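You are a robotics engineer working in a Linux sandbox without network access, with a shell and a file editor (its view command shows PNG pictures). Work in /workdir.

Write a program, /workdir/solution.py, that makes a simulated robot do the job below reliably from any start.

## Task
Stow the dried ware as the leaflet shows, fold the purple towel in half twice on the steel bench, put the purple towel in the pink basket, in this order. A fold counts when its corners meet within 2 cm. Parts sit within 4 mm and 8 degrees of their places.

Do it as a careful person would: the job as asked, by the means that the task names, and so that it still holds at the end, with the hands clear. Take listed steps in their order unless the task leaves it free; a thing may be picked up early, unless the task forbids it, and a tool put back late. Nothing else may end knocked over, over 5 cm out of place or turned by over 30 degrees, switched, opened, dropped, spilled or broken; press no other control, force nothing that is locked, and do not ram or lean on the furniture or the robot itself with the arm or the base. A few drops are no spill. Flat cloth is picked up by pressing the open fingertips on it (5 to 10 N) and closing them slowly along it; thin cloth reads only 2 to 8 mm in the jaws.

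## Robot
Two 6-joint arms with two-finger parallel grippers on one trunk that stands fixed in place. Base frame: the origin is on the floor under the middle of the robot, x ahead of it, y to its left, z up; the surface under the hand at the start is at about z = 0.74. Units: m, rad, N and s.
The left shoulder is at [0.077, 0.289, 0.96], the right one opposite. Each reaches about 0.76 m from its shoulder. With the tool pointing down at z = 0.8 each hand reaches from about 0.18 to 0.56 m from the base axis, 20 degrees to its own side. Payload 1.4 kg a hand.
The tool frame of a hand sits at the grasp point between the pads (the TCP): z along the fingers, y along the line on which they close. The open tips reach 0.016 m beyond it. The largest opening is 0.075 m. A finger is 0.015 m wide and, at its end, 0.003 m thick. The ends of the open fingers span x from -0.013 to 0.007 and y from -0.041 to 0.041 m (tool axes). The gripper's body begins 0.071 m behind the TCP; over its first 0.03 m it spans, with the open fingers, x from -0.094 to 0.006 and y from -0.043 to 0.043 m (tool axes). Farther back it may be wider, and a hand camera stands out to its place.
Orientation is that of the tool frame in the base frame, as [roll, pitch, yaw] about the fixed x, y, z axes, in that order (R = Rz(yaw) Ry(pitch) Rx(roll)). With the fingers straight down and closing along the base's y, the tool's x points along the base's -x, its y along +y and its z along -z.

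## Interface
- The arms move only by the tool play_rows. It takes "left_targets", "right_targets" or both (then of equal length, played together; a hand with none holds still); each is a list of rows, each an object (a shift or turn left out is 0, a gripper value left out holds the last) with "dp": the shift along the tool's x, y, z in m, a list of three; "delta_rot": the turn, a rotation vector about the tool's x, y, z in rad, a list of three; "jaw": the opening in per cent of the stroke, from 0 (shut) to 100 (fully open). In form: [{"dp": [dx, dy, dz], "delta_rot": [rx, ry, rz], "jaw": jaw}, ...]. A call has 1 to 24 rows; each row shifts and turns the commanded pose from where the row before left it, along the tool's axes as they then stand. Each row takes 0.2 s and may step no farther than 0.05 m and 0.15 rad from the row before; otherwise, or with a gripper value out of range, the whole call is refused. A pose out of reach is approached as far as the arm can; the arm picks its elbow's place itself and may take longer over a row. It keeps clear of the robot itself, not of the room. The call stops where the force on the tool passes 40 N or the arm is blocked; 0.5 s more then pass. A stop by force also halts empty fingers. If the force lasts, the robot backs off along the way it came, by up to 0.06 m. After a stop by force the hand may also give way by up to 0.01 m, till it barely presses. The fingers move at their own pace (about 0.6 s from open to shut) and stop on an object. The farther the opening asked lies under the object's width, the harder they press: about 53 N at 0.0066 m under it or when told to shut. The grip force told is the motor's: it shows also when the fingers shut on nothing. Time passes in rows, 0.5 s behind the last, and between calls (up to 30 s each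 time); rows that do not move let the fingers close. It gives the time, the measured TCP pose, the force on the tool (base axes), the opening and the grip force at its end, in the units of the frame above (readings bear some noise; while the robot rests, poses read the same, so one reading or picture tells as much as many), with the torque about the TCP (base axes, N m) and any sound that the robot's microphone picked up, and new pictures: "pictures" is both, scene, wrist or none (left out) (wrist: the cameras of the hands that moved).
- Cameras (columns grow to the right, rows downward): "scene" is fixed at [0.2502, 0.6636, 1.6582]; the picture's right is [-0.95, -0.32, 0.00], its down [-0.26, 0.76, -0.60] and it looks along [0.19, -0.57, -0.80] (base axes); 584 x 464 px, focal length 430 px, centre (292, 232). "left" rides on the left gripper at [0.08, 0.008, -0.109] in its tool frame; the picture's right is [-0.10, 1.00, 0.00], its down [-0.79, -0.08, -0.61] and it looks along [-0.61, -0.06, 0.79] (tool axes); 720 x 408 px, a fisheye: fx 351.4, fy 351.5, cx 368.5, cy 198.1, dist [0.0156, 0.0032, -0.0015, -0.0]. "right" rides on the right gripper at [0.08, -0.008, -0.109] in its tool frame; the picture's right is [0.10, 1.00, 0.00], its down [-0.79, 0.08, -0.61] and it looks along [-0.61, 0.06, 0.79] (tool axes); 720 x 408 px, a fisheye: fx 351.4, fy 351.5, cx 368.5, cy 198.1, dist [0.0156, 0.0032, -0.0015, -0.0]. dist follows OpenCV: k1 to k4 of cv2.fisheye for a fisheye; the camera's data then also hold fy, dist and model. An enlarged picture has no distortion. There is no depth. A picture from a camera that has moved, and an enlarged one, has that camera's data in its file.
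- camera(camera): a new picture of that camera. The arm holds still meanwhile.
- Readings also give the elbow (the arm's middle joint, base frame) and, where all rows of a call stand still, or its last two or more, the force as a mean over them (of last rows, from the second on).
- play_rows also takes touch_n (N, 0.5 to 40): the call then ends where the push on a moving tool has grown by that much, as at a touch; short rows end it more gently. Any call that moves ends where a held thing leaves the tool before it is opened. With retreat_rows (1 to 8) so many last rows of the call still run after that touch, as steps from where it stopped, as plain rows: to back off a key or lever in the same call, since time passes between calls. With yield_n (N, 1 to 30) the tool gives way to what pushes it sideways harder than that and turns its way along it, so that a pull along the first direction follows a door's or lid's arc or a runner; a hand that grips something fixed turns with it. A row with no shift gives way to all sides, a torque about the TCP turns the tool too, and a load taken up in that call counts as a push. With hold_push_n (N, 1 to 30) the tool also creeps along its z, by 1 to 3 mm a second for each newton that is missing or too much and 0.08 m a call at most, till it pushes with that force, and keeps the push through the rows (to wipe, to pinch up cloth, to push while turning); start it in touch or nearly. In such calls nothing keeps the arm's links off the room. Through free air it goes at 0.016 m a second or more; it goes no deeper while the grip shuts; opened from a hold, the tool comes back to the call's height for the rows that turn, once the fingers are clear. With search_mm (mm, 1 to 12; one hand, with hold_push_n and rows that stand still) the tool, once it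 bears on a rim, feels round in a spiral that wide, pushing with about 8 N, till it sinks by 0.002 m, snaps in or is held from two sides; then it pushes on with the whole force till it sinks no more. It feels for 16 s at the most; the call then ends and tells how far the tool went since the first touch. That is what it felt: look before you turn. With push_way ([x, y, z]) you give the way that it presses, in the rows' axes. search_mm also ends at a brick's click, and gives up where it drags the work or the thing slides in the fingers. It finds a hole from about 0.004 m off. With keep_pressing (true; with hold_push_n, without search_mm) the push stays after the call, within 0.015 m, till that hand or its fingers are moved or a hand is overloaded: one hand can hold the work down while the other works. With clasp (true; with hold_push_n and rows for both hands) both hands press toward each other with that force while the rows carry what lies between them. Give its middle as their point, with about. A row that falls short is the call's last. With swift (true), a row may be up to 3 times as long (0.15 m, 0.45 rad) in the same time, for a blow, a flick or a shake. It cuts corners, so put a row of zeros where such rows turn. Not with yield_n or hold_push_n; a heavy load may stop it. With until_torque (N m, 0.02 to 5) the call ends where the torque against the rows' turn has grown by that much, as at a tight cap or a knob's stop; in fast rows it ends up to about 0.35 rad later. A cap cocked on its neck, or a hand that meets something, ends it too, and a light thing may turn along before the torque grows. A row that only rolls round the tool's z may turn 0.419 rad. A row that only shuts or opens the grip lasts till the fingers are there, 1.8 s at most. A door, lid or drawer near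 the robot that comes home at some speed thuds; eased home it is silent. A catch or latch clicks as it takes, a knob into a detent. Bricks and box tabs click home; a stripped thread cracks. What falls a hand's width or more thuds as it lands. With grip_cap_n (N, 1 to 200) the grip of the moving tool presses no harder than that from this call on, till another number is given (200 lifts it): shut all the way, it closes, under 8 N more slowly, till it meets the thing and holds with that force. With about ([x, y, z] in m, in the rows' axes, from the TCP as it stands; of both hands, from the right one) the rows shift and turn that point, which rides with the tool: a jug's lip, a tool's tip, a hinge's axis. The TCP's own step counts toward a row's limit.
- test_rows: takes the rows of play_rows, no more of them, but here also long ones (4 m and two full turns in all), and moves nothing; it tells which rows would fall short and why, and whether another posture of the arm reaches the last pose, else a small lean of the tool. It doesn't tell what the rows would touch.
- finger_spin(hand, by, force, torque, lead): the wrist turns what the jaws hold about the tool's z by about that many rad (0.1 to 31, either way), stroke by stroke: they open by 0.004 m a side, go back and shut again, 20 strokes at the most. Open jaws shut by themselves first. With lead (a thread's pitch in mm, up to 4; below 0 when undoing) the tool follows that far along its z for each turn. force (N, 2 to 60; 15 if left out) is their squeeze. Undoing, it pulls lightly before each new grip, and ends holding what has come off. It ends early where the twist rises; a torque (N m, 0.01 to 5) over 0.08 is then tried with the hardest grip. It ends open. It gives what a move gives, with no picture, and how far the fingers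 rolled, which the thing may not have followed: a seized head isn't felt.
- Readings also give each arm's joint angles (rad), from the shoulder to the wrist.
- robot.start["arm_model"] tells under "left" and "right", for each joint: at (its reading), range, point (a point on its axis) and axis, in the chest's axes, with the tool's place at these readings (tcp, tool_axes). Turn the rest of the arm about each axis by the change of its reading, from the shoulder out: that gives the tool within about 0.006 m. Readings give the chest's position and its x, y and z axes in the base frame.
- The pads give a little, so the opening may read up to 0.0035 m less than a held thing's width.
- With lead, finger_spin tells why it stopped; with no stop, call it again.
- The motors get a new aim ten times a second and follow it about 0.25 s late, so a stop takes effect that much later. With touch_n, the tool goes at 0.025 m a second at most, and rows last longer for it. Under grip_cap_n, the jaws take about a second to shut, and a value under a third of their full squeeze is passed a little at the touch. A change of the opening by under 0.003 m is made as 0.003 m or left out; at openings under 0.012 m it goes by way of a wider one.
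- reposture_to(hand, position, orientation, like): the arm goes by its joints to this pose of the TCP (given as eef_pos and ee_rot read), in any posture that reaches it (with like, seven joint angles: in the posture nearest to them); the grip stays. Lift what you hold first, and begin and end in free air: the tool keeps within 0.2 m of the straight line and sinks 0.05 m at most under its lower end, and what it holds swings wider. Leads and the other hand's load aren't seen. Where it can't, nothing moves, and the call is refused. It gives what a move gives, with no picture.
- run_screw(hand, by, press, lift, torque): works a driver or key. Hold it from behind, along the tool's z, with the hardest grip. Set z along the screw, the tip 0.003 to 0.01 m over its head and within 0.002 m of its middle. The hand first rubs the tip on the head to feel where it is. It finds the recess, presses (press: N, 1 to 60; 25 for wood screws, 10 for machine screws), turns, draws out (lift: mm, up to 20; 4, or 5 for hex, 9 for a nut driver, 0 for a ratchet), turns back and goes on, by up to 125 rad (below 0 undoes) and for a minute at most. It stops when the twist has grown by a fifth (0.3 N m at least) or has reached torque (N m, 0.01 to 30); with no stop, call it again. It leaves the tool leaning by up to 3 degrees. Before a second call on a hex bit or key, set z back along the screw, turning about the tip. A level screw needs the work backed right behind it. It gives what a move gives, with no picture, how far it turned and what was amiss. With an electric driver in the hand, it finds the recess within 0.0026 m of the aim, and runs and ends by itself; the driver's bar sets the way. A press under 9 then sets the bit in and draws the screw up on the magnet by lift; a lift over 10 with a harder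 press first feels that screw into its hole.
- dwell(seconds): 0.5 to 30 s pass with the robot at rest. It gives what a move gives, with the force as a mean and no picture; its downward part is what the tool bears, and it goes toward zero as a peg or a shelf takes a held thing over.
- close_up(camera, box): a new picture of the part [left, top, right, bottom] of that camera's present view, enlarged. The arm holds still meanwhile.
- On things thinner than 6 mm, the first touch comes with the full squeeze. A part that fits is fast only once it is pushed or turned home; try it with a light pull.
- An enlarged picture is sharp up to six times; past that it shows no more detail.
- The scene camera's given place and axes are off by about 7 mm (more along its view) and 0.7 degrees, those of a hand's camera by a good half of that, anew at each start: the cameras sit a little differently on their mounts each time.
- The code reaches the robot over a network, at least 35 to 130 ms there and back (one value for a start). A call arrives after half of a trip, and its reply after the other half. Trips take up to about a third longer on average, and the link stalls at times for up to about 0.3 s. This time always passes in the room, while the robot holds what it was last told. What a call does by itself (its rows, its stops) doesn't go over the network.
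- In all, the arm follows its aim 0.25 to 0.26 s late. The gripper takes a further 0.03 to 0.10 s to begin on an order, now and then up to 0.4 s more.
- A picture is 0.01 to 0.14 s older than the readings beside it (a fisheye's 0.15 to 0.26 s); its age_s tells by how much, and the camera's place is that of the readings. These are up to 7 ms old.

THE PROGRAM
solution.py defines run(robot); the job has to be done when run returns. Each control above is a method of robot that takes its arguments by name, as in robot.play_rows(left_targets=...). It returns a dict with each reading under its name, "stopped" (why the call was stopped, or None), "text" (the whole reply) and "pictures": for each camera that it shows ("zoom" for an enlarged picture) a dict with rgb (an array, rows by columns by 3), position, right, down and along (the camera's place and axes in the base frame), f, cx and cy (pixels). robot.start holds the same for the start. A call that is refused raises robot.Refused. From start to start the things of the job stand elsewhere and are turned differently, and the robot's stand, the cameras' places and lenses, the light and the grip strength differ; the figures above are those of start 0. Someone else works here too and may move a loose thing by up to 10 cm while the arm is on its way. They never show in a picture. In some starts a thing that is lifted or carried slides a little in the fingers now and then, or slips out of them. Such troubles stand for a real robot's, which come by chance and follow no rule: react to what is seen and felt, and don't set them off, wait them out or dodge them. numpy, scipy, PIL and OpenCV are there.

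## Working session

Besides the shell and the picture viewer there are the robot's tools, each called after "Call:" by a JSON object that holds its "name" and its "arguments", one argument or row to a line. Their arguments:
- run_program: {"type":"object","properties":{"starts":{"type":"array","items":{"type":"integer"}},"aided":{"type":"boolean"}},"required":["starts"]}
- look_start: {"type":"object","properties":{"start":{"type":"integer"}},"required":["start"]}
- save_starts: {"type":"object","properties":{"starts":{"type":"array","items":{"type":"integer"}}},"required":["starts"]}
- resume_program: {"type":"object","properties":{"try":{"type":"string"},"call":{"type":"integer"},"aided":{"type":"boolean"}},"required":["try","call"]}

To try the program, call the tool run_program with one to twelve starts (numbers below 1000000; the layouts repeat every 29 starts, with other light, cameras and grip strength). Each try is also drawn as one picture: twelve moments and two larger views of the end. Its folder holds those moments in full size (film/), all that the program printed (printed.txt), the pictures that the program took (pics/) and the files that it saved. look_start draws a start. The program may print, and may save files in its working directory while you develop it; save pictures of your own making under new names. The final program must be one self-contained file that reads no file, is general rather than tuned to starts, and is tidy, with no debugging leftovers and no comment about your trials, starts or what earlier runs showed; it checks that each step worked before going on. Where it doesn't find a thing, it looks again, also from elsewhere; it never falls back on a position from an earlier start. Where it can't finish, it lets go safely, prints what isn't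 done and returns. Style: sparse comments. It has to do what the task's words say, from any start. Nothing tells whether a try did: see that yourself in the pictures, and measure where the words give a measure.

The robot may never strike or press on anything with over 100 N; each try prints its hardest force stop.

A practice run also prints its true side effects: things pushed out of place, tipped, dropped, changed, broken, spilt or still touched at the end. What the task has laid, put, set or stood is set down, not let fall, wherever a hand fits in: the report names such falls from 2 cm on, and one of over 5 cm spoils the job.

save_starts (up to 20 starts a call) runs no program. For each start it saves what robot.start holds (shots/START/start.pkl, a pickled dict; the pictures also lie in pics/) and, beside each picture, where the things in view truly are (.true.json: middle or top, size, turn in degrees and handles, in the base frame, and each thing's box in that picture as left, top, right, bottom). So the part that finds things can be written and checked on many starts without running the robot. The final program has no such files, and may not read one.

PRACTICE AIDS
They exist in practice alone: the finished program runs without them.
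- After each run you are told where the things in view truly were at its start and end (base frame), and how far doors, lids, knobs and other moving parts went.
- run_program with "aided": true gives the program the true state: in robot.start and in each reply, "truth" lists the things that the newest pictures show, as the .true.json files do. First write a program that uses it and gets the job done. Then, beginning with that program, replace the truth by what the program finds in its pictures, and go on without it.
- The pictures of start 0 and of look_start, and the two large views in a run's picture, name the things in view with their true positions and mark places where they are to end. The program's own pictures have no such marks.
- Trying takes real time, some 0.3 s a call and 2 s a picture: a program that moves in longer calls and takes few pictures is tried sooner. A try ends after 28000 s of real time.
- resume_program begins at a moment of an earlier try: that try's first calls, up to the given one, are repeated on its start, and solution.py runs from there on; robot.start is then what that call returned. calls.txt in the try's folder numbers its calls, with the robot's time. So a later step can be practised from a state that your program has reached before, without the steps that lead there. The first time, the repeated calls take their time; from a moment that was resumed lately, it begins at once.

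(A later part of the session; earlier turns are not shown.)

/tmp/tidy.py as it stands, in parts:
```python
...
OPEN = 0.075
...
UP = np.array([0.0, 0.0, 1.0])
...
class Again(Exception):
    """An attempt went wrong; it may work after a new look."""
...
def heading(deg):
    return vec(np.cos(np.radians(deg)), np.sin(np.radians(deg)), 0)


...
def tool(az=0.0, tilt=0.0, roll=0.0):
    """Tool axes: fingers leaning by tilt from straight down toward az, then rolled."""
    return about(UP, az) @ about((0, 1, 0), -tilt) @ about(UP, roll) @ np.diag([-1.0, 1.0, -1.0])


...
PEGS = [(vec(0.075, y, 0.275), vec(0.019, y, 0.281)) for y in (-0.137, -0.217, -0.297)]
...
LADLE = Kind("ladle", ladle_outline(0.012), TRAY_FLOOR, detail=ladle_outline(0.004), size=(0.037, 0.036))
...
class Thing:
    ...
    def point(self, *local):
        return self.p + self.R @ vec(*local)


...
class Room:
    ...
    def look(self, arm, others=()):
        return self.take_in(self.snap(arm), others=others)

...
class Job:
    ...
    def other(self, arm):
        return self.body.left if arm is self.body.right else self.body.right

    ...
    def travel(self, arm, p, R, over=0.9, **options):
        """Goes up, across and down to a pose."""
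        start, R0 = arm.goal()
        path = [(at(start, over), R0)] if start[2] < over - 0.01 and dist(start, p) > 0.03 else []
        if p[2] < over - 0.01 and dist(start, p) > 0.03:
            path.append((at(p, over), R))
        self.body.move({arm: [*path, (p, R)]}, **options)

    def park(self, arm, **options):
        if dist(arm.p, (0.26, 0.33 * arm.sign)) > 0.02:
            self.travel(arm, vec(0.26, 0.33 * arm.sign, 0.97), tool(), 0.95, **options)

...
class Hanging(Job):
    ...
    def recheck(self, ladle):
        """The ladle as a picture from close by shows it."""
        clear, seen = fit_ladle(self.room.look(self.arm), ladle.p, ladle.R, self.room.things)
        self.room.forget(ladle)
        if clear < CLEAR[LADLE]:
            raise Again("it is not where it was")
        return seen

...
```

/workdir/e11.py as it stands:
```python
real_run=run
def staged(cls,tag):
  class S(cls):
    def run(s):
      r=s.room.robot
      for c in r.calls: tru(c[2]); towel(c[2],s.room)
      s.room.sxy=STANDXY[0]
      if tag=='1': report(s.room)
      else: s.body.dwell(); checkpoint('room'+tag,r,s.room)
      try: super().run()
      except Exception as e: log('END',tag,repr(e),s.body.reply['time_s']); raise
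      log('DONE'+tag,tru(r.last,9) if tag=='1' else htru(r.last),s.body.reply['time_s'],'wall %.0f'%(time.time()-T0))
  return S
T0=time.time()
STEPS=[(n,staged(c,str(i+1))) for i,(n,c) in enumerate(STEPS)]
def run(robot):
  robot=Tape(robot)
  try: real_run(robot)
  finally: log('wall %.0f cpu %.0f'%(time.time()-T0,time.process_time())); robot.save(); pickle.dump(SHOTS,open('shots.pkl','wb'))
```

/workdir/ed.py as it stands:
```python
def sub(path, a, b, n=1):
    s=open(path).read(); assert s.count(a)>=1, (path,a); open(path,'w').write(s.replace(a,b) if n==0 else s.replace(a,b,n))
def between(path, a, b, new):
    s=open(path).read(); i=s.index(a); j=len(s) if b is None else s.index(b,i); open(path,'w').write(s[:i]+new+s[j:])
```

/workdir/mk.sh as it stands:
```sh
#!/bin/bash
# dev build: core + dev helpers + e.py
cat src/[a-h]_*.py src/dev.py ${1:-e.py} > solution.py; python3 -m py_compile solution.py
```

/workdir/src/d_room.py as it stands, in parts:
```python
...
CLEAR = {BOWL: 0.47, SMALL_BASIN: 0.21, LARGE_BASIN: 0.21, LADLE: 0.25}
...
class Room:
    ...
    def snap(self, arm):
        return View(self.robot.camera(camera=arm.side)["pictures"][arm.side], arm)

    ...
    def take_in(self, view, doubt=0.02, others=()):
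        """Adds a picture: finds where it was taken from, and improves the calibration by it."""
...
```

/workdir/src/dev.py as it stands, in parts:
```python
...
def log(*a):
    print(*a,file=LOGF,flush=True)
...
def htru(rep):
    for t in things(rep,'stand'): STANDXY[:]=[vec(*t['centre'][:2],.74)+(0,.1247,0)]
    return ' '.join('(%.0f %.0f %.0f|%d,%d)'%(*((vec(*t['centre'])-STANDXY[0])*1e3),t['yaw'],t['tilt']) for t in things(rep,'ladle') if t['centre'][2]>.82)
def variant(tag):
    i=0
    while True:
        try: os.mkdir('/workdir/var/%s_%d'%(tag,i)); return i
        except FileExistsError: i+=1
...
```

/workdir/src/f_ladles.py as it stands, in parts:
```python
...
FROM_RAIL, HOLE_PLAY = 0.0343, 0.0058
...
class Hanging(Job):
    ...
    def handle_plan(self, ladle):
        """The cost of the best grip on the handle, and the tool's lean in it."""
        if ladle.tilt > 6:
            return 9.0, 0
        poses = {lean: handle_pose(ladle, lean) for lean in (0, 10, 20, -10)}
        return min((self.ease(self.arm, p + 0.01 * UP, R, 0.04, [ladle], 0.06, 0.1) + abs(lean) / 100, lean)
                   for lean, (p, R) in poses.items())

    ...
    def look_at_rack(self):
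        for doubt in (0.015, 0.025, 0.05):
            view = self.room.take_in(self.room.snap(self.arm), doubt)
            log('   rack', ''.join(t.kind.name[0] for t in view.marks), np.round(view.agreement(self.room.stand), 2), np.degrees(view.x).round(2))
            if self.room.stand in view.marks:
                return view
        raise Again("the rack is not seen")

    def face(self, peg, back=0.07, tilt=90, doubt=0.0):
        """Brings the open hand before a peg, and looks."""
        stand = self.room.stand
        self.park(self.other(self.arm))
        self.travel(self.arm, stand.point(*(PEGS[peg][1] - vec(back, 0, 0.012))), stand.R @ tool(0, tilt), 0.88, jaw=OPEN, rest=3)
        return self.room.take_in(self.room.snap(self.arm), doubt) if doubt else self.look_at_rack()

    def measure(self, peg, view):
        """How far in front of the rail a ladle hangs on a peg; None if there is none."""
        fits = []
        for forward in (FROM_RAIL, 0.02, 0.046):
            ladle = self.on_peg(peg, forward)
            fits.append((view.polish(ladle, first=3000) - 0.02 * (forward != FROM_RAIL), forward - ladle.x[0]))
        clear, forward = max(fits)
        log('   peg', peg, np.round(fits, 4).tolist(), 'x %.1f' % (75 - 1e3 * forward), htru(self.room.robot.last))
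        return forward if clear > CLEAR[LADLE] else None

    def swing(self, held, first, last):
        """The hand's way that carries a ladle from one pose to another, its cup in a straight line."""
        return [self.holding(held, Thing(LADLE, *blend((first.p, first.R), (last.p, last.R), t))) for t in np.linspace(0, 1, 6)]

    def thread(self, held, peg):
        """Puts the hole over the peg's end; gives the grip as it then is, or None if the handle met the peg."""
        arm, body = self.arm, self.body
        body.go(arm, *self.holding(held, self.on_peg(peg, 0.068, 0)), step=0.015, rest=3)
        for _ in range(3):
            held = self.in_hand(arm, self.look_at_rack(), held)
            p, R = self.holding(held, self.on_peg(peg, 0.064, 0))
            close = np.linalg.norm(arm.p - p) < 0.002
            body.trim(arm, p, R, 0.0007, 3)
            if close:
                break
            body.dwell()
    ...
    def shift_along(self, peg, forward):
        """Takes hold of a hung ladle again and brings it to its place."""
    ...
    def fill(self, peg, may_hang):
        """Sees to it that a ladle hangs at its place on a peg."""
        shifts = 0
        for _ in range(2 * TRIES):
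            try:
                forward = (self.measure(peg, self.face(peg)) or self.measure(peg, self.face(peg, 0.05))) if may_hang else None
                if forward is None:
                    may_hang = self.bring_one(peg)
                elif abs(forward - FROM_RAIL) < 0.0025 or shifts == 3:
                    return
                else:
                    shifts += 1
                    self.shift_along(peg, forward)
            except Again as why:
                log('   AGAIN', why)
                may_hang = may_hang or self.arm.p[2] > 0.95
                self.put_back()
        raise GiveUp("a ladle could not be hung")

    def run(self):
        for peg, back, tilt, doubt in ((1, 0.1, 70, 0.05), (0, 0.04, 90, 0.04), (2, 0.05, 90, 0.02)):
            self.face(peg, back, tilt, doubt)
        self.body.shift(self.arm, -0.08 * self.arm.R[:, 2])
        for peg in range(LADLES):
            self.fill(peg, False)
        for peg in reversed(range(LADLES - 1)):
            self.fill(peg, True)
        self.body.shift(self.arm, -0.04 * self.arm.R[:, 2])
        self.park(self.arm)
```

```bash
cd /workdir && cp src/f_ladles.py old_f_ladles_087.py && cat > /tmp/p6.py <<'EOF'
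import sys; sys.path.insert(0,'/workdir')
from ed import *
f='src/f_ladles.py'
sub(f,"[ladle], 0.06, 0.1) + abs(lean) / 100, lean)","[ladle], 0.06, 0.1) + max(lean / 100, -lean / 20), lean)")
between(f,"    def face(self, peg,","    def measure(self, peg, view):",'''    def face(self, peg, back, tilt=90, aside=0):
        """Brings the open hand before a peg."""
        stand = self.room.stand
        self.park(self.other(self.arm))
        p = stand.point(*(PEGS[peg][1] - back * heading(aside) - 0.012 * UP))
        self.travel(self.arm, p, stand.R @ tool(aside, tilt), 0.88, jaw=OPEN, rest=3)

''')
sub(f,"""        return forward if clear > CLEAR[LADLE] else None
""",'''        return forward if clear > CLEAR[LADLE] else None

    def position(self, peg):
        """The same, by pictures from several sides."""
        looks = []
        for aside in (0, 28, -22, 12, -10):
            with suppress(Again):
                self.face(peg, 0.07, aside=aside)
                looks.append(self.measure(peg, self.look_at_rack()))
            if len(looks) == 3:
                break
        if not looks:
            raise Again("the rack is not seen")
        seen = list(filter(None, looks))
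        log('   position', peg, len(looks), np.round([75 - 1e3 * f for f in seen], 1), htru(self.room.robot.last))
        return np.mean(seen) if 2 * len(seen) > len(looks) else None
''')
sub(f,"forward = (self.measure(peg, self.face(peg)) or self.measure(peg, self.face(peg, 0.05))) if may_hang else None","forward = self.position(peg) if may_hang else None")
sub(f,"abs(forward - FROM_RAIL) < 0.0025 or","abs(forward - FROM_RAIL) < 0.0028 or")
sub(f,"""                    shifts += 1
                    self.shift_along(peg, forward)""","""                    shifts += 1
                    self.face(peg, 0.07)
                    self.room.take_in(self.room.snap(self.arm))
                    self.shift_along(peg, forward)""")
sub(f,"""            self.face(peg, back, tilt, doubt)
""","""            self.face(peg, back, tilt)
            self.room.take_in(self.room.snap(self.arm), doubt)
""")
EOF
python3 /tmp/p6.py && grep -n "def take_in" -B12 -A32 src/d_room.py
```

```text
32-        return View(self.robot.camera(camera=arm.side)["pictures"][arm.side], arm)
33-
34-    def mark(self, view, reach, others=()):
35-        others = [*self.things, *others]
36-        for thing in self.things:
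37-            view.marks.pop(thing, None)
38-            if thing.landmark and np.linalg.norm(thing.p - view.p) < 0.8:
39-                marks, count = view.trace(thing, reach, others)
40-                close = (np.abs(view.misfit(thing, marks)[0]) < 0.5 * reach).sum()
41-                if close >= max(8, 0.45 * count):
42-                    view.marks[thing] = marks
43-
44:    def take_in(self, view, doubt=0.02, others=()):
45-        """Adds a picture: finds where it was taken from, and improves the calibration by it."""
46-        view.align([t for t in self.things if t.landmark and np.linalg.norm(t.p - view.p) < 0.8], [*self.things, *others], doubt)
47-        self.mark(view, 3, others)
48-        for old in self.views[:-6] if self.fixed else ():
49-            old.shed()
50-        self.views = self.views[:self.fixed] + self.views[self.fixed:][-30:] + [view]
51-        adjust(self.views, (30, 10, 3, 1) if doubt > 0.03 else (6, 2))
52-        self.mark(view, 2, others)
53-        adjust(self.views, (1,))
54-        view.arm.slack = view.x
55-        return view
56-
57-    def look(self, arm, others=()):
58-        return self.take_in(self.snap(arm), others=others)
59-
60-    def locate(self, view, kind, around, span=0.14):
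61-        """A vessel that is not on the list, at or near a place, as this picture shows it; or None."""
62-        seen = Thing(kind, around, spread=STANDING)
63-        if view.polish(seen, self.things) > CLEAR[kind] and seen.tilt < 3.5 and self.free(seen.p, 0.09):
64-            return seen
65-        for _, guess in view.spot(kind, at(around, BENCH + 0.01), span, LOOSE, self.things, heights=(0.01, 0.01), most=5):
66-            seen = Thing(kind, guess.p, guess.R, ASKEW)
67-            if self.free(seen.p, 0.09) and view.polish(seen, self.things) > CLEAR[kind]:
68-                return seen
69-        return None
70-
71-    def ground(self, p, radius):
72-        """The height of the flat support under a disc; None if the disc lies over an edge or the towel."""
73-        if len(self.cloth) and np.linalg.norm(self.cloth - p[:2], axis=1).min() < radius + 0.015:
74-            return None
75-        plates = [(t, vec(0, 0, 0), vec(0.17, 0.16), TRAY_FLOOR) for t in self.all_of(TRAY)]
76-        for thing, middle, half, z in [*plates, (self.stand, vec(0, -0.1245, 0), vec(0.098, 0.2225), BENCH + 0.005)]:
```

```bash
cd /workdir && python3 - <<'EOF'
from ed import *
sub('src/f_ladles.py',"""                    self.room.take_in(self.room.snap(self.arm))
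                    self.shift_along""","""                    self.room.look(self.arm)
                    self.shift_along""")
EOF
python3 strip.py /tmp/tidy.py && ./mk.sh e11.py
```

```text
undefined set() unused set() 2443 lines, longest 140
```

Call:
{"name": "run_program", "arguments": {
  "starts": [167,168,169,170,171,172,173,174,175,176,177,178],
  "aided": true
}}

```text
start 167: the program ran to its end; ended at 1047 s after 636 calls; force stops 0; side effects: none; picture: runs/088_start167/film.png
truly, at the start (base frame, m): ware stand middle [0.595, -0.181, 0.881], turned -90.0 degrees; large nesting basin middle [0.422, -0.632, 0.773], turned -90.0 degrees; small nesting basin middle [0.265, -0.495, 0.77], turned -90.0 degrees; blue-rimmed rice bowl middle [0.35, 0.21, 0.771], turned -90.0 degrees; blue-rimmed rice bowl middle [0.239, 0.311, 0.771], turned -90.0 degrees; blue-rimmed rice bowl middle [0.239, 0.109, 0.771], turned -90.0 degrees; blue-rimmed rice bowl middle [0.461, 0.311, 0.771], turned -90.0 degrees; blue-rimmed rice bowl middle [0.461, 0.109, 0.771], turned -90.0 degrees; blue-rimmed rice bowl middle [0.24, -0.668, 0.771], turned -90.0 degrees; short ladle middle [0.579, -0.57, 0.753], turned -90.0 degrees; short ladle middle [0.635, -0.61, 0.753], turned 90.0 degrees; short ladle middle [0.691, -0.57, 0.753], turned -90.0 degrees; purple towel middle [0.312, -0.188, 0.755], its own corners [[0.365, -0.228, 0.741], [0.337, -0.132, 0.741], [0.228, -0.096, 0.742], [0.27, -0.344, 0.745]], 45% lying open; steel bench top [0.57, -0.38, 0.74], turned -90.0 degrees; ware basket top [0.621, 0.184, 0.744], turned -90.0 degrees; blue draining tray middle [0.35, 0.21, 0.745], turned -90.0 degrees
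truly, at the end (base frame, m): ware stand middle [0.595, -0.181, 0.881], turned -90.0 degrees; large nesting basin middle [0.594, -0.056, 0.777], turned 2.0 degrees; small nesting basin middle [0.594, -0.055, 0.778], turned 25.0 degrees; blue-rimmed rice bowl middle [0.596, -0.056, 0.792], turned 160.0 degrees; blue-rimmed rice bowl middle [0.597, -0.056, 0.822], turned 110.0 degrees; blue-rimmed rice bowl middle [0.596, -0.056, 0.811], turned 48.0 degrees; blue-rimmed rice bowl middle [0.596, -0.056, 0.801], turned -155.0 degrees; blue-rimmed rice bowl middle [0.596, -0.056, 0.782], turned -20.0 degrees; blue-rimmed rice bowl middle [0.596, -0.056, 0.833], turned 70.0 degrees; short ladle middle [0.637, -0.193, 0.895], turned 0.0 degrees; short ladle middle [0.635, -0.273, 0.895], turned 4.0 degrees; short ladle middle [0.634, -0.353, 0.895], turned -1.0 degrees; purple towel middle [0.632, 0.197, 0.754], its own corners [[0.559, 0.245, 0.748], [0.557, 0.246, 0.751], [0.562, 0.248, 0.756], [0.569, 0.248, 0.745]], 26% lying open; steel bench top [0.57, -0.38, 0.74], turned -90.0 degrees; ware basket top [0.621, 0.184, 0.744], turned -90.0 degrees; blue draining tray middle [0.351, 0.203, 0.745], turned -90.0 degrees
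Done: the ware is stowed, and the towel lies folded in the basket.

start 168: the program ran to its end; ended at 1055 s after 634 calls; force stops 0; side effects: none; picture: runs/088_start168/film.png
truly, at the start (base frame, m): ware stand middle [0.595, -0.131, 0.881], turned -90.0 degrees; large nesting basin middle [0.422, -0.582, 0.773], turned -90.0 degrees; small nesting basin middle [0.265, -0.445, 0.77], turned -90.0 degrees; blue-rimmed rice bowl middle [0.35, 0.26, 0.771], turned -90.0 degrees; blue-rimmed rice bowl middle [0.239, 0.361, 0.771], turned -90.0 degrees; blue-rimmed rice bowl middle [0.239, 0.159, 0.771], turned -90.0 degrees; blue-rimmed rice bowl middle [0.461, 0.361, 0.771], turned -90.0 degrees; blue-rimmed rice bowl middle [0.461, 0.159, 0.771], turned -90.0 degrees; blue-rimmed rice bowl middle [0.24, -0.618, 0.771], turned -90.0 degrees; short ladle middle [0.593, -0.509, 0.753], turned -91.0 degrees; short ladle middle [0.648, -0.551, 0.753], turned 89.0 degrees; short ladle middle [0.705, -0.512, 0.753], turned -91.0 degrees; purple towel middle [0.312, -0.138, 0.755], its own corners [[0.365, -0.178, 0.741], [0.337, -0.082, 0.741], [0.228, -0.046, 0.742], [0.27, -0.294, 0.745]], 45% lying open; steel bench top [0.57, -0.33, 0.74], turned -90.0 degrees; ware basket top [0.621, 0.234, 0.744], turned -90.0 degrees; blue draining tray middle [0.35, -0.52, 0.745], turned -90.0 degrees
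truly, at the end (base frame, m): ware stand middle [0.595, -0.13, 0.881], turned -90.0 degrees; large nesting basin middle [0.594, -0.006, 0.777], turned 18.0 degrees; small nesting basin middle [0.595, -0.006, 0.778], turned 22.0 degrees; blue-rimmed rice bowl middle [0.593, -0.005, 0.792], turned 158.0 degrees; blue-rimmed rice bowl middle [0.593, -0.005, 0.811], turned 136.0 degrees; blue-rimmed rice bowl middle [0.592, -0.005, 0.832], turned 71.0 degrees; blue-rimmed rice bowl middle [0.593, -0.005, 0.802], turned -134.0 degrees; blue-rimmed rice bowl middle [0.593, -0.005, 0.783], turned -22.0 degrees; blue-rimmed rice bowl middle [0.594, -0.005, 0.821], turned 91.0 degrees; short ladle middle [0.636, -0.143, 0.895], turned 1.0 degrees; short ladle middle [0.636, -0.223, 0.895], turned 2.0 degrees; short ladle middle [0.635, -0.304, 0.895], turned -2.0 degrees; purple towel middle [0.629, 0.247, 0.754], its own corners [[0.56, 0.298, 0.748], [0.562, 0.301, 0.751], [0.565, 0.304, 0.753], [0.567, 0.296, 0.745]], 25% lying open; steel bench top [0.57, -0.33, 0.74], turned -90.0 degrees; ware basket top [0.621, 0.234, 0.744], turned -90.0 degrees; blue draining tray middle [0.35, 0.26, 0.745], turned -90.0 degrees
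Done: the ware is stowed, and the towel lies folded in the basket.

start 169: the program ran to its end; ended at 982 s after 594 calls; force stops 0; side effects: none; picture: runs/088_start169/film.png
truly, at the start (base frame, m): ware stand middle [0.645, -0.081, 0.881], turned -90.0 degrees; large nesting basin middle [0.472, -0.532, 0.773], turned -90.0 degrees; small nesting basin middle [0.315, -0.395, 0.77], turned -90.0 degrees; blue-rimmed rice bowl middle [0.4, 0.31, 0.771], turned -90.0 degrees; blue-rimmed rice bowl middle [0.289, 0.411, 0.771], turned -90.0 degrees; blue-rimmed rice bowl middle [0.289, 0.209, 0.771], turned -90.0 degrees; blue-rimmed rice bowl middle [0.511, 0.411, 0.771], turned -90.0 degrees; blue-rimmed rice bowl middle [0.511, 0.209, 0.771], turned -90.0 degrees; blue-rimmed rice bowl middle [0.29, -0.568, 0.771], turned -90.0 degrees; short ladle middle [0.639, -0.465, 0.753], turned -91.0 degrees; short ladle middle [0.694, -0.507, 0.753], turned 89.0 degrees; short ladle middle [0.751, -0.467, 0.753], turned -91.0 degrees; purple towel middle [0.362, -0.088, 0.755], its own corners [[0.415, -0.128, 0.741], [0.387, -0.032, 0.741], [0.278, 0.004, 0.742], [0.32, -0.244, 0.745]], 45% lying open; steel bench top [0.62, -0.28, 0.74], turned -90.0 degrees; ware basket top [0.678, 0.276, 0.744], turned -89.0 degrees; blue draining tray middle [0.4, -0.47, 0.745], turned -90.0 degrees
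truly, at the end (base frame, m): ware stand middle [0.645, -0.081, 0.881], turned -90.0 degrees; large nesting basin middle [0.645, 0.044, 0.777], turned 2.0 degrees; small nesting basin middle [0.645, 0.043, 0.778], turned 48.0 degrees; blue-rimmed rice bowl middle [0.646, 0.045, 0.792], turned -113.0 degrees; blue-rimmed rice bowl middle [0.646, 0.045, 0.822], turned 162.0 degrees; blue-rimmed rice bowl middle [0.646, 0.045, 0.813], turned 27.0 degrees; blue-rimmed rice bowl middle [0.646, 0.045, 0.801], turned -137.0 degrees; blue-rimmed rice bowl middle [0.645, 0.045, 0.782], turned -113.0 degrees; blue-rimmed rice bowl middle [0.646, 0.045, 0.832], turned 27.0 degrees; short ladle middle [0.685, -0.093, 0.895], turned -1.0 degrees; short ladle middle [0.686, -0.172, 0.895], turned 0.0 degrees; short ladle middle [0.685, -0.253, 0.895], turned 2.0 degrees; purple towel middle [0.69, 0.286, 0.756], its own corners [[0.611, 0.336, 0.747], [0.623, 0.337, 0.752], [0.627, 0.34, 0.755], [0.623, 0.339, 0.745]], 24% lying open; steel bench top [0.62, -0.28, 0.74], turned -90.0 degrees; ware basket top [0.678, 0.276, 0.744], turned -89.0 degrees; blue draining tray middle [0.401, 0.303, 0.745], turned -90.0 degrees
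Done: the ware is stowed, and the towel lies folded in the basket.

start 170: the program ran to its end; ended at 1254 s after 754 calls; force stops 0; side effects: none; picture: runs/088_start170/film.png
truly, at the start (base frame, m): ware stand middle [0.645, -0.131, 0.881], turned -90.0 degrees; large nesting basin middle [0.472, -0.582, 0.773], turned -90.0 degrees; small nesting basin middle [0.315, -0.445, 0.77], turned -90.0 degrees; blue-rimmed rice bowl middle [0.4, 0.26, 0.771], turned -90.0 degrees; blue-rimmed rice bowl middle [0.289, 0.361, 0.771], turned -90.0 degrees; blue-rimmed rice bowl middle [0.289, 0.159, 0.771], turned -90.0 degrees; blue-rimmed rice bowl middle [0.511, 0.361, 0.771], turned -90.0 degrees; blue-rimmed rice bowl middle [0.511, 0.159, 0.771], turned -90.0 degrees; blue-rimmed rice bowl middle [0.29, -0.618, 0.771], turned -90.0 degrees; short ladle middle [0.629, -0.52, 0.753], turned -90.0 degrees; short ladle middle [0.685, -0.56, 0.753], turned 90.0 degrees; short ladle middle [0.741, -0.52, 0.753], turned -90.0 degrees; purple towel middle [0.362, -0.138, 0.755], its own corners [[0.415, -0.178, 0.741], [0.387, -0.082, 0.741], [0.278, -0.046, 0.742], [0.32, -0.294, 0.745]], 45% lying open; steel bench top [0.62, -0.33, 0.74], turned -90.0 degrees; ware basket top [0.671, 0.234, 0.744], turned -90.0 degrees; blue draining tray middle [0.4, -0.52, 0.745], turned -90.0 degrees
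truly, at the end (base frame, m): ware stand middle [0.645, -0.13, 0.881], turned -90.0 degrees; large nesting basin middle [0.644, -0.006, 0.777], turned -21.0 degrees; small nesting basin middle [0.645, -0.005, 0.778], turned 24.0 degrees; blue-rimmed rice bowl middle [0.647, -0.007, 0.793], turned 154.0 degrees; blue-rimmed rice bowl middle [0.647, -0.007, 0.824], turned 160.0 degrees; blue-rimmed rice bowl middle [0.647, -0.007, 0.812], turned -49.0 degrees; blue-rimmed rice bowl middle [0.647, -0.007, 0.803], turned -162.0 degrees; blue-rimmed rice bowl middle [0.647, -0.007, 0.782], turned -157.0 degrees; blue-rimmed rice bowl middle [0.647, -0.007, 0.835], turned -25.0 degrees; short ladle middle [0.687, -0.143, 0.895], turned 2.0 degrees; short ladle middle [0.685, -0.223, 0.895], turned 2.0 degrees; short ladle middle [0.685, -0.303, 0.895], turned 4.0 degrees; purple towel middle [0.682, 0.245, 0.753], its own corners [[0.615, 0.303, 0.748], [0.611, 0.297, 0.751], [0.613, 0.3, 0.757], [0.619, 0.299, 0.745]], 26% lying open; steel bench top [0.62, -0.33, 0.74], turned -90.0 degrees; ware basket top [0.671, 0.234, 0.744], turned -90.0 degrees; blue draining tray middle [0.4, 0.255, 0.745], turned -90.0 degrees
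Stopped, because the towel does not lie folded within the basket. Not done: folding the towel and putting it in the basket.

start 171: the program ran to its end; ended at 1010 s after 588 calls; force stops 0; side effects: none; picture: runs/088_start171/film.png
truly, at the start (base frame, m): ware stand middle [0.645, -0.131, 0.881], turned -90.0 degrees; large nesting basin middle [0.472, -0.582, 0.773], turned -90.0 degrees; small nesting basin middle [0.315, -0.445, 0.77], turned -90.0 degrees; blue-rimmed rice bowl middle [0.4, 0.26, 0.771], turned -90.0 degrees; blue-rimmed rice bowl middle [0.289, 0.361, 0.771], turned -90.0 degrees; blue-rimmed rice bowl middle [0.289, 0.159, 0.771], turned -90.0 degrees; blue-rimmed rice bowl middle [0.511, 0.361, 0.771], turned -90.0 degrees; blue-rimmed rice bowl middle [0.511, 0.159, 0.771], turned -90.0 degrees; blue-rimmed rice bowl middle [0.29, -0.618, 0.771], turned -90.0 degrees; short ladle middle [0.629, -0.52, 0.753], turned -90.0 degrees; short ladle middle [0.685, -0.56, 0.753], turned 90.0 degrees; short ladle middle [0.741, -0.52, 0.753], turned -90.0 degrees; purple towel middle [0.362, -0.138, 0.755], its own corners [[0.415, -0.178, 0.741], [0.387, -0.082, 0.741], [0.278, -0.046, 0.742], [0.32, -0.294, 0.745]], 45% lying open; steel bench top [0.62, -0.33, 0.74], turned -90.0 degrees; ware basket top [0.671, 0.234, 0.744], turned -90.0 degrees; blue draining tray middle [0.4, -0.52, 0.745], turned -90.0 degrees
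truly, at the end (base frame, m): ware stand middle [0.645, -0.131, 0.881], turned -90.0 degrees; large nesting basin middle [0.644, -0.006, 0.777], turned 4.0 degrees; small nesting basin middle [0.645, -0.006, 0.778], turned 22.0 degrees; blue-rimmed rice bowl middle [0.646, -0.005, 0.792], turned -114.0 degrees; blue-rimmed rice bowl middle [0.646, -0.005, 0.82], turned 133.0 degrees; blue-rimmed rice bowl middle [0.646, -0.005, 0.811], turned 133.0 degrees; blue-rimmed rice bowl middle [0.646, -0.005, 0.801], turned -137.0 degrees; blue-rimmed rice bowl middle [0.646, -0.005, 0.782], turned -114.0 degrees; blue-rimmed rice bowl middle [0.646, -0.005, 0.83], turned -25.0 degrees; short ladle middle [0.685, -0.143, 0.895], turned 1.0 degrees; short ladle middle [0.686, -0.223, 0.895], turned 0.0 degrees; short ladle middle [0.684, -0.303, 0.895], turned 0.0 degrees; purple towel middle [0.684, 0.249, 0.754], its own corners [[0.61, 0.299, 0.748], [0.616, 0.3, 0.751], [0.616, 0.304, 0.756], [0.619, 0.304, 0.745]], 25% lying open; steel bench top [0.62, -0.33, 0.74], turned -90.0 degrees; ware basket top [0.67, 0.234, 0.744], turned -90.0 degrees; blue draining tray middle [0.4, 0.259, 0.745], turned -90.0 degrees
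Done: the ware is stowed, and the towel lies folded in the basket.

start 172: the program ran to its end; ended at 1039 s after 582 calls; force stops 0; side effects: none; picture: runs/088_start172/film.png
truly, at the start (base frame, m): ware stand middle [0.645, -0.13, 0.881], turned -90.0 degrees; large nesting basin middle [0.472, -0.582, 0.773], turned -90.0 degrees; small nesting basin middle [0.315, -0.445, 0.77], turned -90.0 degrees; blue-rimmed rice bowl middle [0.4, 0.26, 0.771], turned -90.0 degrees; blue-rimmed rice bowl middle [0.289, 0.361, 0.771], turned -90.0 degrees; blue-rimmed rice bowl middle [0.289, 0.159, 0.771], turned -90.0 degrees; blue-rimmed rice bowl middle [0.511, 0.361, 0.771], turned -90.0 degrees; blue-rimmed rice bowl middle [0.511, 0.159, 0.771], turned -90.0 degrees; blue-rimmed rice bowl middle [0.29, -0.618, 0.771], turned -90.0 degrees; short ladle middle [0.64, -0.522, 0.753], turned -92.0 degrees; short ladle middle [0.694, -0.565, 0.753], turned 88.0 degrees; short ladle middle [0.752, -0.526, 0.753], turned -92.0 degrees; purple towel middle [0.362, -0.137, 0.755], its own corners [[0.415, -0.177, 0.741], [0.387, -0.081, 0.741], [0.278, -0.046, 0.742], [0.32, -0.294, 0.745]], 45% lying open; steel bench top [0.62, -0.33, 0.74], turned -90.0 degrees; ware basket top [0.683, 0.218, 0.744], turned -85.0 degrees; blue draining tray middle [0.4, -0.52, 0.745], turned -90.0 degrees
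truly, at the end (base frame, m): ware stand middle [0.645, -0.13, 0.881], turned -90.0 degrees; large nesting basin middle [0.645, -0.006, 0.777], turned 0.0 degrees; small nesting basin middle [0.644, -0.006, 0.778], turned 22.0 degrees; blue-rimmed rice bowl middle [0.646, -0.005, 0.792], turned 1.0 degrees; blue-rimmed rice bowl middle [0.646, -0.005, 0.823], turned 128.0 degrees; blue-rimmed rice bowl middle [0.646, -0.005, 0.811], turned 135.0 degrees; blue-rimmed rice bowl middle [0.646, -0.005, 0.801], turned -157.0 degrees; blue-rimmed rice bowl middle [0.645, -0.005, 0.782], turned -22.0 degrees; blue-rimmed rice bowl middle [0.646, -0.005, 0.834], turned 65.0 degrees; short ladle middle [0.687, -0.143, 0.895], turned 4.0 degrees; short ladle middle [0.687, -0.223, 0.895], turned 2.0 degrees; short ladle middle [0.687, -0.303, 0.895], turned 2.0 degrees; purple towel middle [0.698, 0.227, 0.754], its own corners [[0.623, 0.277, 0.748], [0.621, 0.273, 0.754], [0.628, 0.279, 0.756], [0.625, 0.274, 0.745]], 26% lying open; steel bench top [0.62, -0.33, 0.74], turned -90.0 degrees; ware basket top [0.683, 0.218, 0.744], turned -85.0 degrees; blue draining tray middle [0.4, 0.255, 0.745], turned -90.0 degrees
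Done: the ware is stowed, and the towel lies folded in the basket.

start 173: the program ran to its end; ended at 1145 s after 651 calls; force stops 0; side effects: none; picture: runs/088_start173/film.png
truly, at the start (base frame, m): ware stand middle [0.645, -0.08, 0.881], turned -90.0 degrees; large nesting basin middle [0.472, -0.532, 0.773], turned -90.0 degrees; small nesting basin middle [0.315, -0.395, 0.77], turned -90.0 degrees; blue-rimmed rice bowl middle [0.4, 0.31, 0.771], turned -90.0 degrees; blue-rimmed rice bowl middle [0.289, 0.411, 0.771], turned -90.0 degrees; blue-rimmed rice bowl middle [0.289, 0.209, 0.771], turned -90.0 degrees; blue-rimmed rice bowl middle [0.511, 0.411, 0.771], turned -90.0 degrees; blue-rimmed rice bowl middle [0.511, 0.209, 0.771], turned -90.0 degrees; blue-rimmed rice bowl middle [0.29, -0.568, 0.771], turned -90.0 degrees; short ladle middle [0.635, -0.469, 0.753], turned -89.0 degrees; short ladle middle [0.691, -0.509, 0.753], turned 91.0 degrees; short ladle middle [0.747, -0.468, 0.753], turned -89.0 degrees; purple towel middle [0.362, -0.087, 0.755], its own corners [[0.415, -0.127, 0.741], [0.387, -0.031, 0.741], [0.278, 0.004, 0.742], [0.32, -0.244, 0.745]], 45% lying open; steel bench top [0.62, -0.28, 0.74], turned -90.0 degrees; ware basket top [0.671, 0.284, 0.744], turned -90.0 degrees; blue draining tray middle [0.4, 0.31, 0.745], turned -90.0 degrees
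truly, at the end (base frame, m): ware stand middle [0.645, -0.08, 0.881], turned -90.0 degrees; large nesting basin middle [0.646, 0.044, 0.777], turned 20.0 degrees; small nesting basin middle [0.646, 0.045, 0.778], turned 26.0 degrees; blue-rimmed rice bowl middle [0.65, 0.047, 0.792], turned -111.0 degrees; blue-rimmed rice bowl middle [0.65, 0.047, 0.82], turned 160.0 degrees; blue-rimmed rice bowl middle [0.65, 0.047, 0.811], turned 47.0 degrees; blue-rimmed rice bowl middle [0.65, 0.047, 0.801], turned -134.0 degrees; blue-rimmed rice bowl middle [0.65, 0.047, 0.782], turned -21.0 degrees; blue-rimmed rice bowl middle [0.65, 0.047, 0.83], turned 70.0 degrees; short ladle middle [0.686, -0.093, 0.895], turned 4.0 degrees; short ladle middle [0.685, -0.173, 0.895], turned 2.0 degrees; short ladle middle [0.688, -0.252, 0.895], turned 7.0 degrees; purple towel middle [0.681, 0.293, 0.754], its own corners [[0.612, 0.348, 0.748], [0.616, 0.349, 0.751], [0.616, 0.35, 0.757], [0.62, 0.349, 0.745]], 25% lying open; steel bench top [0.62, -0.28, 0.74], turned -90.0 degrees; ware basket top [0.671, 0.284, 0.744], turned -90.0 degrees; blue draining tray middle [0.4, 0.301, 0.745], turned -89.0 degrees
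Done: the ware is stowed, and the towel lies folded in the basket.

start 174: the program ran to its end; ended at 1097 s after 630 calls; force stops 0; side effects: none; picture: runs/088_start174/film.png
truly, at the start (base frame, m): ware stand middle [0.595, -0.131, 0.881], turned -90.0 degrees; large nesting basin middle [0.422, -0.582, 0.773], turned -90.0 degrees; small nesting basin middle [0.265, -0.445, 0.77], turned -90.0 degrees; blue-rimmed rice bowl middle [0.35, 0.26, 0.771], turned -90.0 degrees; blue-rimmed rice bowl middle [0.239, 0.361, 0.771], turned -90.0 degrees; blue-rimmed rice bowl middle [0.239, 0.159, 0.771], turned -90.0 degrees; blue-rimmed rice bowl middle [0.461, 0.361, 0.771], turned -90.0 degrees; blue-rimmed rice bowl middle [0.461, 0.159, 0.771], turned -90.0 degrees; blue-rimmed rice bowl middle [0.24, -0.618, 0.771], turned -90.0 degrees; short ladle middle [0.579, -0.52, 0.753], turned -90.0 degrees; short ladle middle [0.635, -0.56, 0.753], turned 90.0 degrees; short ladle middle [0.691, -0.52, 0.753], turned -90.0 degrees; purple towel middle [0.312, -0.138, 0.755], its own corners [[0.365, -0.178, 0.741], [0.337, -0.082, 0.741], [0.228, -0.046, 0.742], [0.27, -0.294, 0.745]], 45% lying open; steel bench top [0.57, -0.33, 0.74], turned -90.0 degrees; ware basket top [0.621, 0.234, 0.744], turned -90.0 degrees; blue draining tray middle [0.35, -0.52, 0.745], turned -90.0 degrees
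truly, at the end (base frame, m): ware stand middle [0.595, -0.131, 0.881], turned -90.0 degrees; large nesting basin middle [0.595, -0.006, 0.777], turned 19.0 degrees; small nesting basin middle [0.596, -0.006, 0.778], turned 46.0 degrees; blue-rimmed rice bowl middle [0.596, -0.006, 0.792], turned 154.0 degrees; blue-rimmed rice bowl middle [0.596, -0.006, 0.811], turned 130.0 degrees; blue-rimmed rice bowl middle [0.594, -0.003, 0.838], turned 35.0 degrees; blue-rimmed rice bowl middle [0.596, -0.006, 0.802], turned -140.0 degrees; blue-rimmed rice bowl middle [0.596, -0.006, 0.782], turned -26.0 degrees; blue-rimmed rice bowl middle [0.595, -0.005, 0.824], turned 94.0 degrees; short ladle middle [0.635, -0.143, 0.895], turned 2.0 degrees; short ladle middle [0.636, -0.223, 0.895], turned 3.0 degrees; short ladle middle [0.637, -0.303, 0.895], turned -2.0 degrees; purple towel middle [0.635, 0.249, 0.757], its own corners [[0.564, 0.3, 0.748], [0.569, 0.298, 0.751], [0.571, 0.301, 0.753], [0.567, 0.297, 0.745]], 23% lying open; steel bench top [0.57, -0.33, 0.74], turned -90.0 degrees; ware basket top [0.621, 0.234, 0.744], turned -90.0 degrees; blue draining tray middle [0.351, 0.252, 0.745], turned -90.0 degrees
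Done: the ware is stowed, and the towel lies folded in the basket.

start 175: the program ran to its end; ended at 954 s after 577 calls; force stops 0; side effects: none; picture: runs/088_start175/film.png
truly, at the start (base frame, m): ware stand middle [0.645, -0.08, 0.881], turned -90.0 degrees; large nesting basin middle [0.472, -0.532, 0.773], turned -90.0 degrees; small nesting basin middle [0.315, -0.395, 0.77], turned -90.0 degrees; blue-rimmed rice bowl middle [0.4, 0.31, 0.771], turned -90.0 degrees; blue-rimmed rice bowl middle [0.289, 0.411, 0.771], turned -90.0 degrees; blue-rimmed rice bowl middle [0.289, 0.209, 0.771], turned -90.0 degrees; blue-rimmed rice bowl middle [0.511, 0.411, 0.771], turned -90.0 degrees; blue-rimmed rice bowl middle [0.511, 0.209, 0.771], turned -90.0 degrees; blue-rimmed rice bowl middle [0.29, -0.568, 0.771], turned -90.0 degrees; short ladle middle [0.629, -0.469, 0.753], turned -90.0 degrees; short ladle middle [0.685, -0.51, 0.753], turned 90.0 degrees; short ladle middle [0.741, -0.469, 0.753], turned -90.0 degrees; purple towel middle [0.362, -0.087, 0.755], its own corners [[0.415, -0.127, 0.741], [0.387, -0.031, 0.741], [0.278, 0.004, 0.742], [0.32, -0.244, 0.745]], 45% lying open; steel bench top [0.62, -0.28, 0.74], turned -90.0 degrees; ware basket top [0.685, 0.273, 0.744], turned -93.0 degrees; blue draining tray middle [0.4, -0.47, 0.745], turned -90.0 degrees
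truly, at the end (base frame, m): ware stand middle [0.645, -0.08, 0.881], turned -90.0 degrees; large nesting basin middle [0.644, 0.044, 0.777], turned 1.0 degrees; small nesting basin middle [0.644, 0.044, 0.778], turned 48.0 degrees; blue-rimmed rice bowl middle [0.644, 0.042, 0.792], turned 156.0 degrees; blue-rimmed rice bowl middle [0.643, 0.042, 0.82], turned 156.0 degrees; blue-rimmed rice bowl middle [0.643, 0.042, 0.811], turned 43.0 degrees; blue-rimmed rice bowl middle [0.644, 0.042, 0.801], turned -137.0 degrees; blue-rimmed rice bowl middle [0.644, 0.042, 0.782], turned -24.0 degrees; blue-rimmed rice bowl middle [0.643, 0.042, 0.83], turned 88.0 degrees; short ladle middle [0.685, -0.093, 0.895], turned -3.0 degrees; short ladle middle [0.684, -0.173, 0.895], turned 2.0 degrees; short ladle middle [0.684, -0.253, 0.895], turned 4.0 degrees; purple towel middle [0.697, 0.286, 0.755], its own corners [[0.629, 0.334, 0.747], [0.623, 0.326, 0.749], [0.632, 0.34, 0.753], [0.631, 0.337, 0.745]], 25% lying open; steel bench top [0.62, -0.28, 0.74], turned -90.0 degrees; ware basket top [0.681, 0.273, 0.744], turned -93.0 degrees; blue draining tray middle [0.4, 0.304, 0.745], turned -90.0 degrees
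Done: the ware is stowed, and the towel lies folded in the basket.

start 176: the program ran to its end; ended at 1045 s after 624 calls; force stops 0; side effects: none; picture: runs/088_start176/film.png
truly, at the start (base frame, m): ware stand middle [0.595, -0.081, 0.881], turned -90.0 degrees; large nesting basin middle [0.422, -0.532, 0.773], turned -90.0 degrees; small nesting basin middle [0.265, -0.395, 0.77], turned -90.0 degrees; blue-rimmed rice bowl middle [0.35, 0.31, 0.771], turned -90.0 degrees; blue-rimmed rice bowl middle [0.239, 0.411, 0.771], turned -90.0 degrees; blue-rimmed rice bowl middle [0.239, 0.209, 0.771], turned -90.0 degrees; blue-rimmed rice bowl middle [0.461, 0.411, 0.771], turned -90.0 degrees; blue-rimmed rice bowl middle [0.461, 0.209, 0.771], turned -90.0 degrees; blue-rimmed rice bowl middle [0.24, -0.568, 0.771], turned -90.0 degrees; short ladle middle [0.593, -0.461, 0.753], turned -91.0 degrees; short ladle middle [0.648, -0.502, 0.753], turned 89.0 degrees; short ladle middle [0.705, -0.463, 0.753], turned -91.0 degrees; purple towel middle [0.312, -0.088, 0.755], its own corners [[0.365, -0.128, 0.741], [0.337, -0.032, 0.741], [0.228, 0.004, 0.742], [0.27, -0.244, 0.745]], 45% lying open; steel bench top [0.57, -0.28, 0.74], turned -90.0 degrees; ware basket top [0.621, 0.284, 0.744], turned -90.0 degrees; blue draining tray middle [0.35, -0.47, 0.745], turned -90.0 degrees
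truly, at the end (base frame, m): ware stand middle [0.595, -0.08, 0.881], turned -90.0 degrees; large nesting basin middle [0.595, 0.044, 0.777], turned 5.0 degrees; small nesting basin middle [0.595, 0.045, 0.778], turned 25.0 degrees; blue-rimmed rice bowl middle [0.595, 0.043, 0.792], turned 177.0 degrees; blue-rimmed rice bowl middle [0.595, 0.043, 0.822], turned 136.0 degrees; blue-rimmed rice bowl middle [0.595, 0.043, 0.812], turned 24.0 degrees; blue-rimmed rice bowl middle [0.595, 0.043, 0.801], turned -138.0 degrees; blue-rimmed rice bowl middle [0.595, 0.043, 0.782], turned -48.0 degrees; blue-rimmed rice bowl middle [0.595, 0.043, 0.831], turned -43.0 degrees; short ladle middle [0.636, -0.093, 0.895], turned -1.0 degrees; short ladle middle [0.634, -0.173, 0.895], turned -3.0 degrees; short ladle middle [0.635, -0.253, 0.895], turned 2.0 degrees; purple towel middle [0.637, 0.293, 0.756], its own corners [[0.562, 0.344, 0.748], [0.563, 0.342, 0.751], [0.566, 0.344, 0.756], [0.57, 0.346, 0.745]], 24% lying open; steel bench top [0.57, -0.28, 0.74], turned -90.0 degrees; ware basket top [0.621, 0.284, 0.744], turned -90.0 degrees; blue draining tray middle [0.351, 0.302, 0.745], turned -90.0 degrees
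Done: the ware is stowed, and the towel lies folded in the basket.

start 177: the program ran to its end; ended at 1335 s after 777 calls; force stops 0; side effects: none; picture: runs/088_start177/film.png
truly, at the start (base frame, m): ware stand middle [0.645, -0.081, 0.881], turned -90.0 degrees; large nesting basin middle [0.472, -0.532, 0.773], turned -90.0 degrees; small nesting basin middle [0.315, -0.395, 0.77], turned -90.0 degrees; blue-rimmed rice bowl middle [0.4, 0.31, 0.771], turned -90.0 degrees; blue-rimmed rice bowl middle [0.289, 0.411, 0.771], turned -90.0 degrees; blue-rimmed rice bowl middle [0.289, 0.209, 0.771], turned -90.0 degrees; blue-rimmed rice bowl middle [0.511, 0.411, 0.771], turned -90.0 degrees; blue-rimmed rice bowl middle [0.511, 0.209, 0.771], turned -90.0 degrees; blue-rimmed rice bowl middle [0.29, -0.568, 0.771], turned -90.0 degrees; short ladle middle [0.634, -0.463, 0.753], turned -91.0 degrees; short ladle middle [0.689, -0.505, 0.753], turned 89.0 degrees; short ladle middle [0.746, -0.465, 0.753], turned -91.0 degrees; purple towel middle [0.362, -0.088, 0.755], its own corners [[0.415, -0.128, 0.741], [0.387, -0.032, 0.741], [0.278, 0.004, 0.742], [0.32, -0.244, 0.745]], 45% lying open; steel bench top [0.62, -0.28, 0.74], turned -90.0 degrees; ware basket top [0.671, 0.284, 0.744], turned -90.0 degrees; blue draining tray middle [0.4, 0.31, 0.745], turned -90.0 degrees
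truly, at the end (base frame, m): ware stand middle [0.645, -0.08, 0.881], turned -90.0 degrees; large nesting basin middle [0.645, 0.044, 0.777], turned 9.0 degrees; small nesting basin middle [0.645, 0.045, 0.778], turned 29.0 degrees; blue-rimmed rice bowl middle [0.647, 0.044, 0.792], turned -116.0 degrees; blue-rimmed rice bowl middle [0.647, 0.044, 0.821], turned 156.0 degrees; blue-rimmed rice bowl middle [0.647, 0.044, 0.812], turned 21.0 degrees; blue-rimmed rice bowl middle [0.647, 0.044, 0.801], turned -139.0 degrees; blue-rimmed rice bowl middle [0.647, 0.044, 0.782], turned -25.0 degrees; blue-rimmed rice bowl middle [0.647, 0.044, 0.831], turned 66.0 degrees; short ladle middle [0.688, -0.093, 0.895], turned -5.0 degrees; short ladle middle [0.686, -0.173, 0.895], turned -3.0 degrees; short ladle middle [0.686, -0.253, 0.895], turned 0.0 degrees; purple towel middle [0.308, 0.04, 0.75], its own corners [[0.345, 0.115, 0.744], [0.337, 0.078, 0.747], [0.311, 0.134, 0.744], [0.36, 0.111, 0.741]], 29% lying open; steel bench top [0.62, -0.28, 0.74], turned -90.0 degrees; ware basket top [0.671, 0.284, 0.744], turned -90.0 degrees; blue draining tray middle [0.401, 0.312, 0.745], turned -90.0 degrees
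Stopped, because the towel could not be folded. Not done: folding the towel and putting it in the basket.

start 178: the program ran to its end; ended at 1032 s after 627 calls; force stops 0; side effects: none; picture: runs/088_start178/film.png
truly, at the start (base frame, m): ware stand middle [0.595, -0.181, 0.881], turned -90.0 degrees; large nesting basin middle [0.422, -0.632, 0.773], turned -90.0 degrees; small nesting basin middle [0.265, -0.495, 0.77], turned -90.0 degrees; blue-rimmed rice bowl middle [0.35, 0.21, 0.771], turned -90.0 degrees; blue-rimmed rice bowl middle [0.239, 0.311, 0.771], turned -90.0 degrees; blue-rimmed rice bowl middle [0.239, 0.109, 0.771], turned -90.0 degrees; blue-rimmed rice bowl middle [0.461, 0.311, 0.771], turned -90.0 degrees; blue-rimmed rice bowl middle [0.461, 0.109, 0.771], turned -90.0 degrees; blue-rimmed rice bowl middle [0.24, -0.668, 0.771], turned -90.0 degrees; short ladle middle [0.579, -0.57, 0.753], turned -90.0 degrees; short ladle middle [0.635, -0.61, 0.753], turned 90.0 degrees; short ladle middle [0.691, -0.57, 0.753], turned -90.0 degrees; purple towel middle [0.312, -0.188, 0.755], its own corners [[0.365, -0.228, 0.741], [0.337, -0.132, 0.741], [0.228, -0.096, 0.742], [0.27, -0.344, 0.745]], 45% lying open; steel bench top [0.57, -0.38, 0.74], turned -90.0 degrees; ware basket top [0.642, 0.174, 0.744], turned -92.0 degrees; blue draining tray middle [0.35, -0.57, 0.745], turned -90.0 degrees
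truly, at the end (base frame, m): ware stand middle [0.595, -0.18, 0.881], turned -90.0 degrees; large nesting basin middle [0.594, -0.056, 0.777], turned 1.0 degrees; small nesting basin middle [0.595, -0.057, 0.778], turned 24.0 degrees; blue-rimmed rice bowl middle [0.595, -0.056, 0.792], turned 157.0 degrees; blue-rimmed rice bowl middle [0.596, -0.056, 0.82], turned 89.0 degrees; blue-rimmed rice bowl middle [0.596, -0.056, 0.811], turned 44.0 degrees; blue-rimmed rice bowl middle [0.596, -0.056, 0.801], turned -159.0 degrees; blue-rimmed rice bowl middle [0.595, -0.056, 0.782], turned -23.0 degrees; blue-rimmed rice bowl middle [0.595, -0.056, 0.831], turned 70.0 degrees; short ladle middle [0.634, -0.193, 0.895], turned 0.0 degrees; short ladle middle [0.634, -0.273, 0.895], turned 0.0 degrees; short ladle middle [0.634, -0.353, 0.895], turned 5.0 degrees; purple towel middle [0.652, 0.182, 0.753], its own corners [[0.587, 0.244, 0.748], [0.585, 0.242, 0.751], [0.589, 0.245, 0.756], [0.59, 0.242, 0.745]], 25% lying open; steel bench top [0.57, -0.38, 0.74], turned -90.0 degrees; ware basket top [0.641, 0.175, 0.744], turned -92.0 degrees; blue draining tray middle [0.35, 0.204, 0.745], turned -90.0 degrees
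Done: the ware is stowed, and the towel lies folded in the basket.
```

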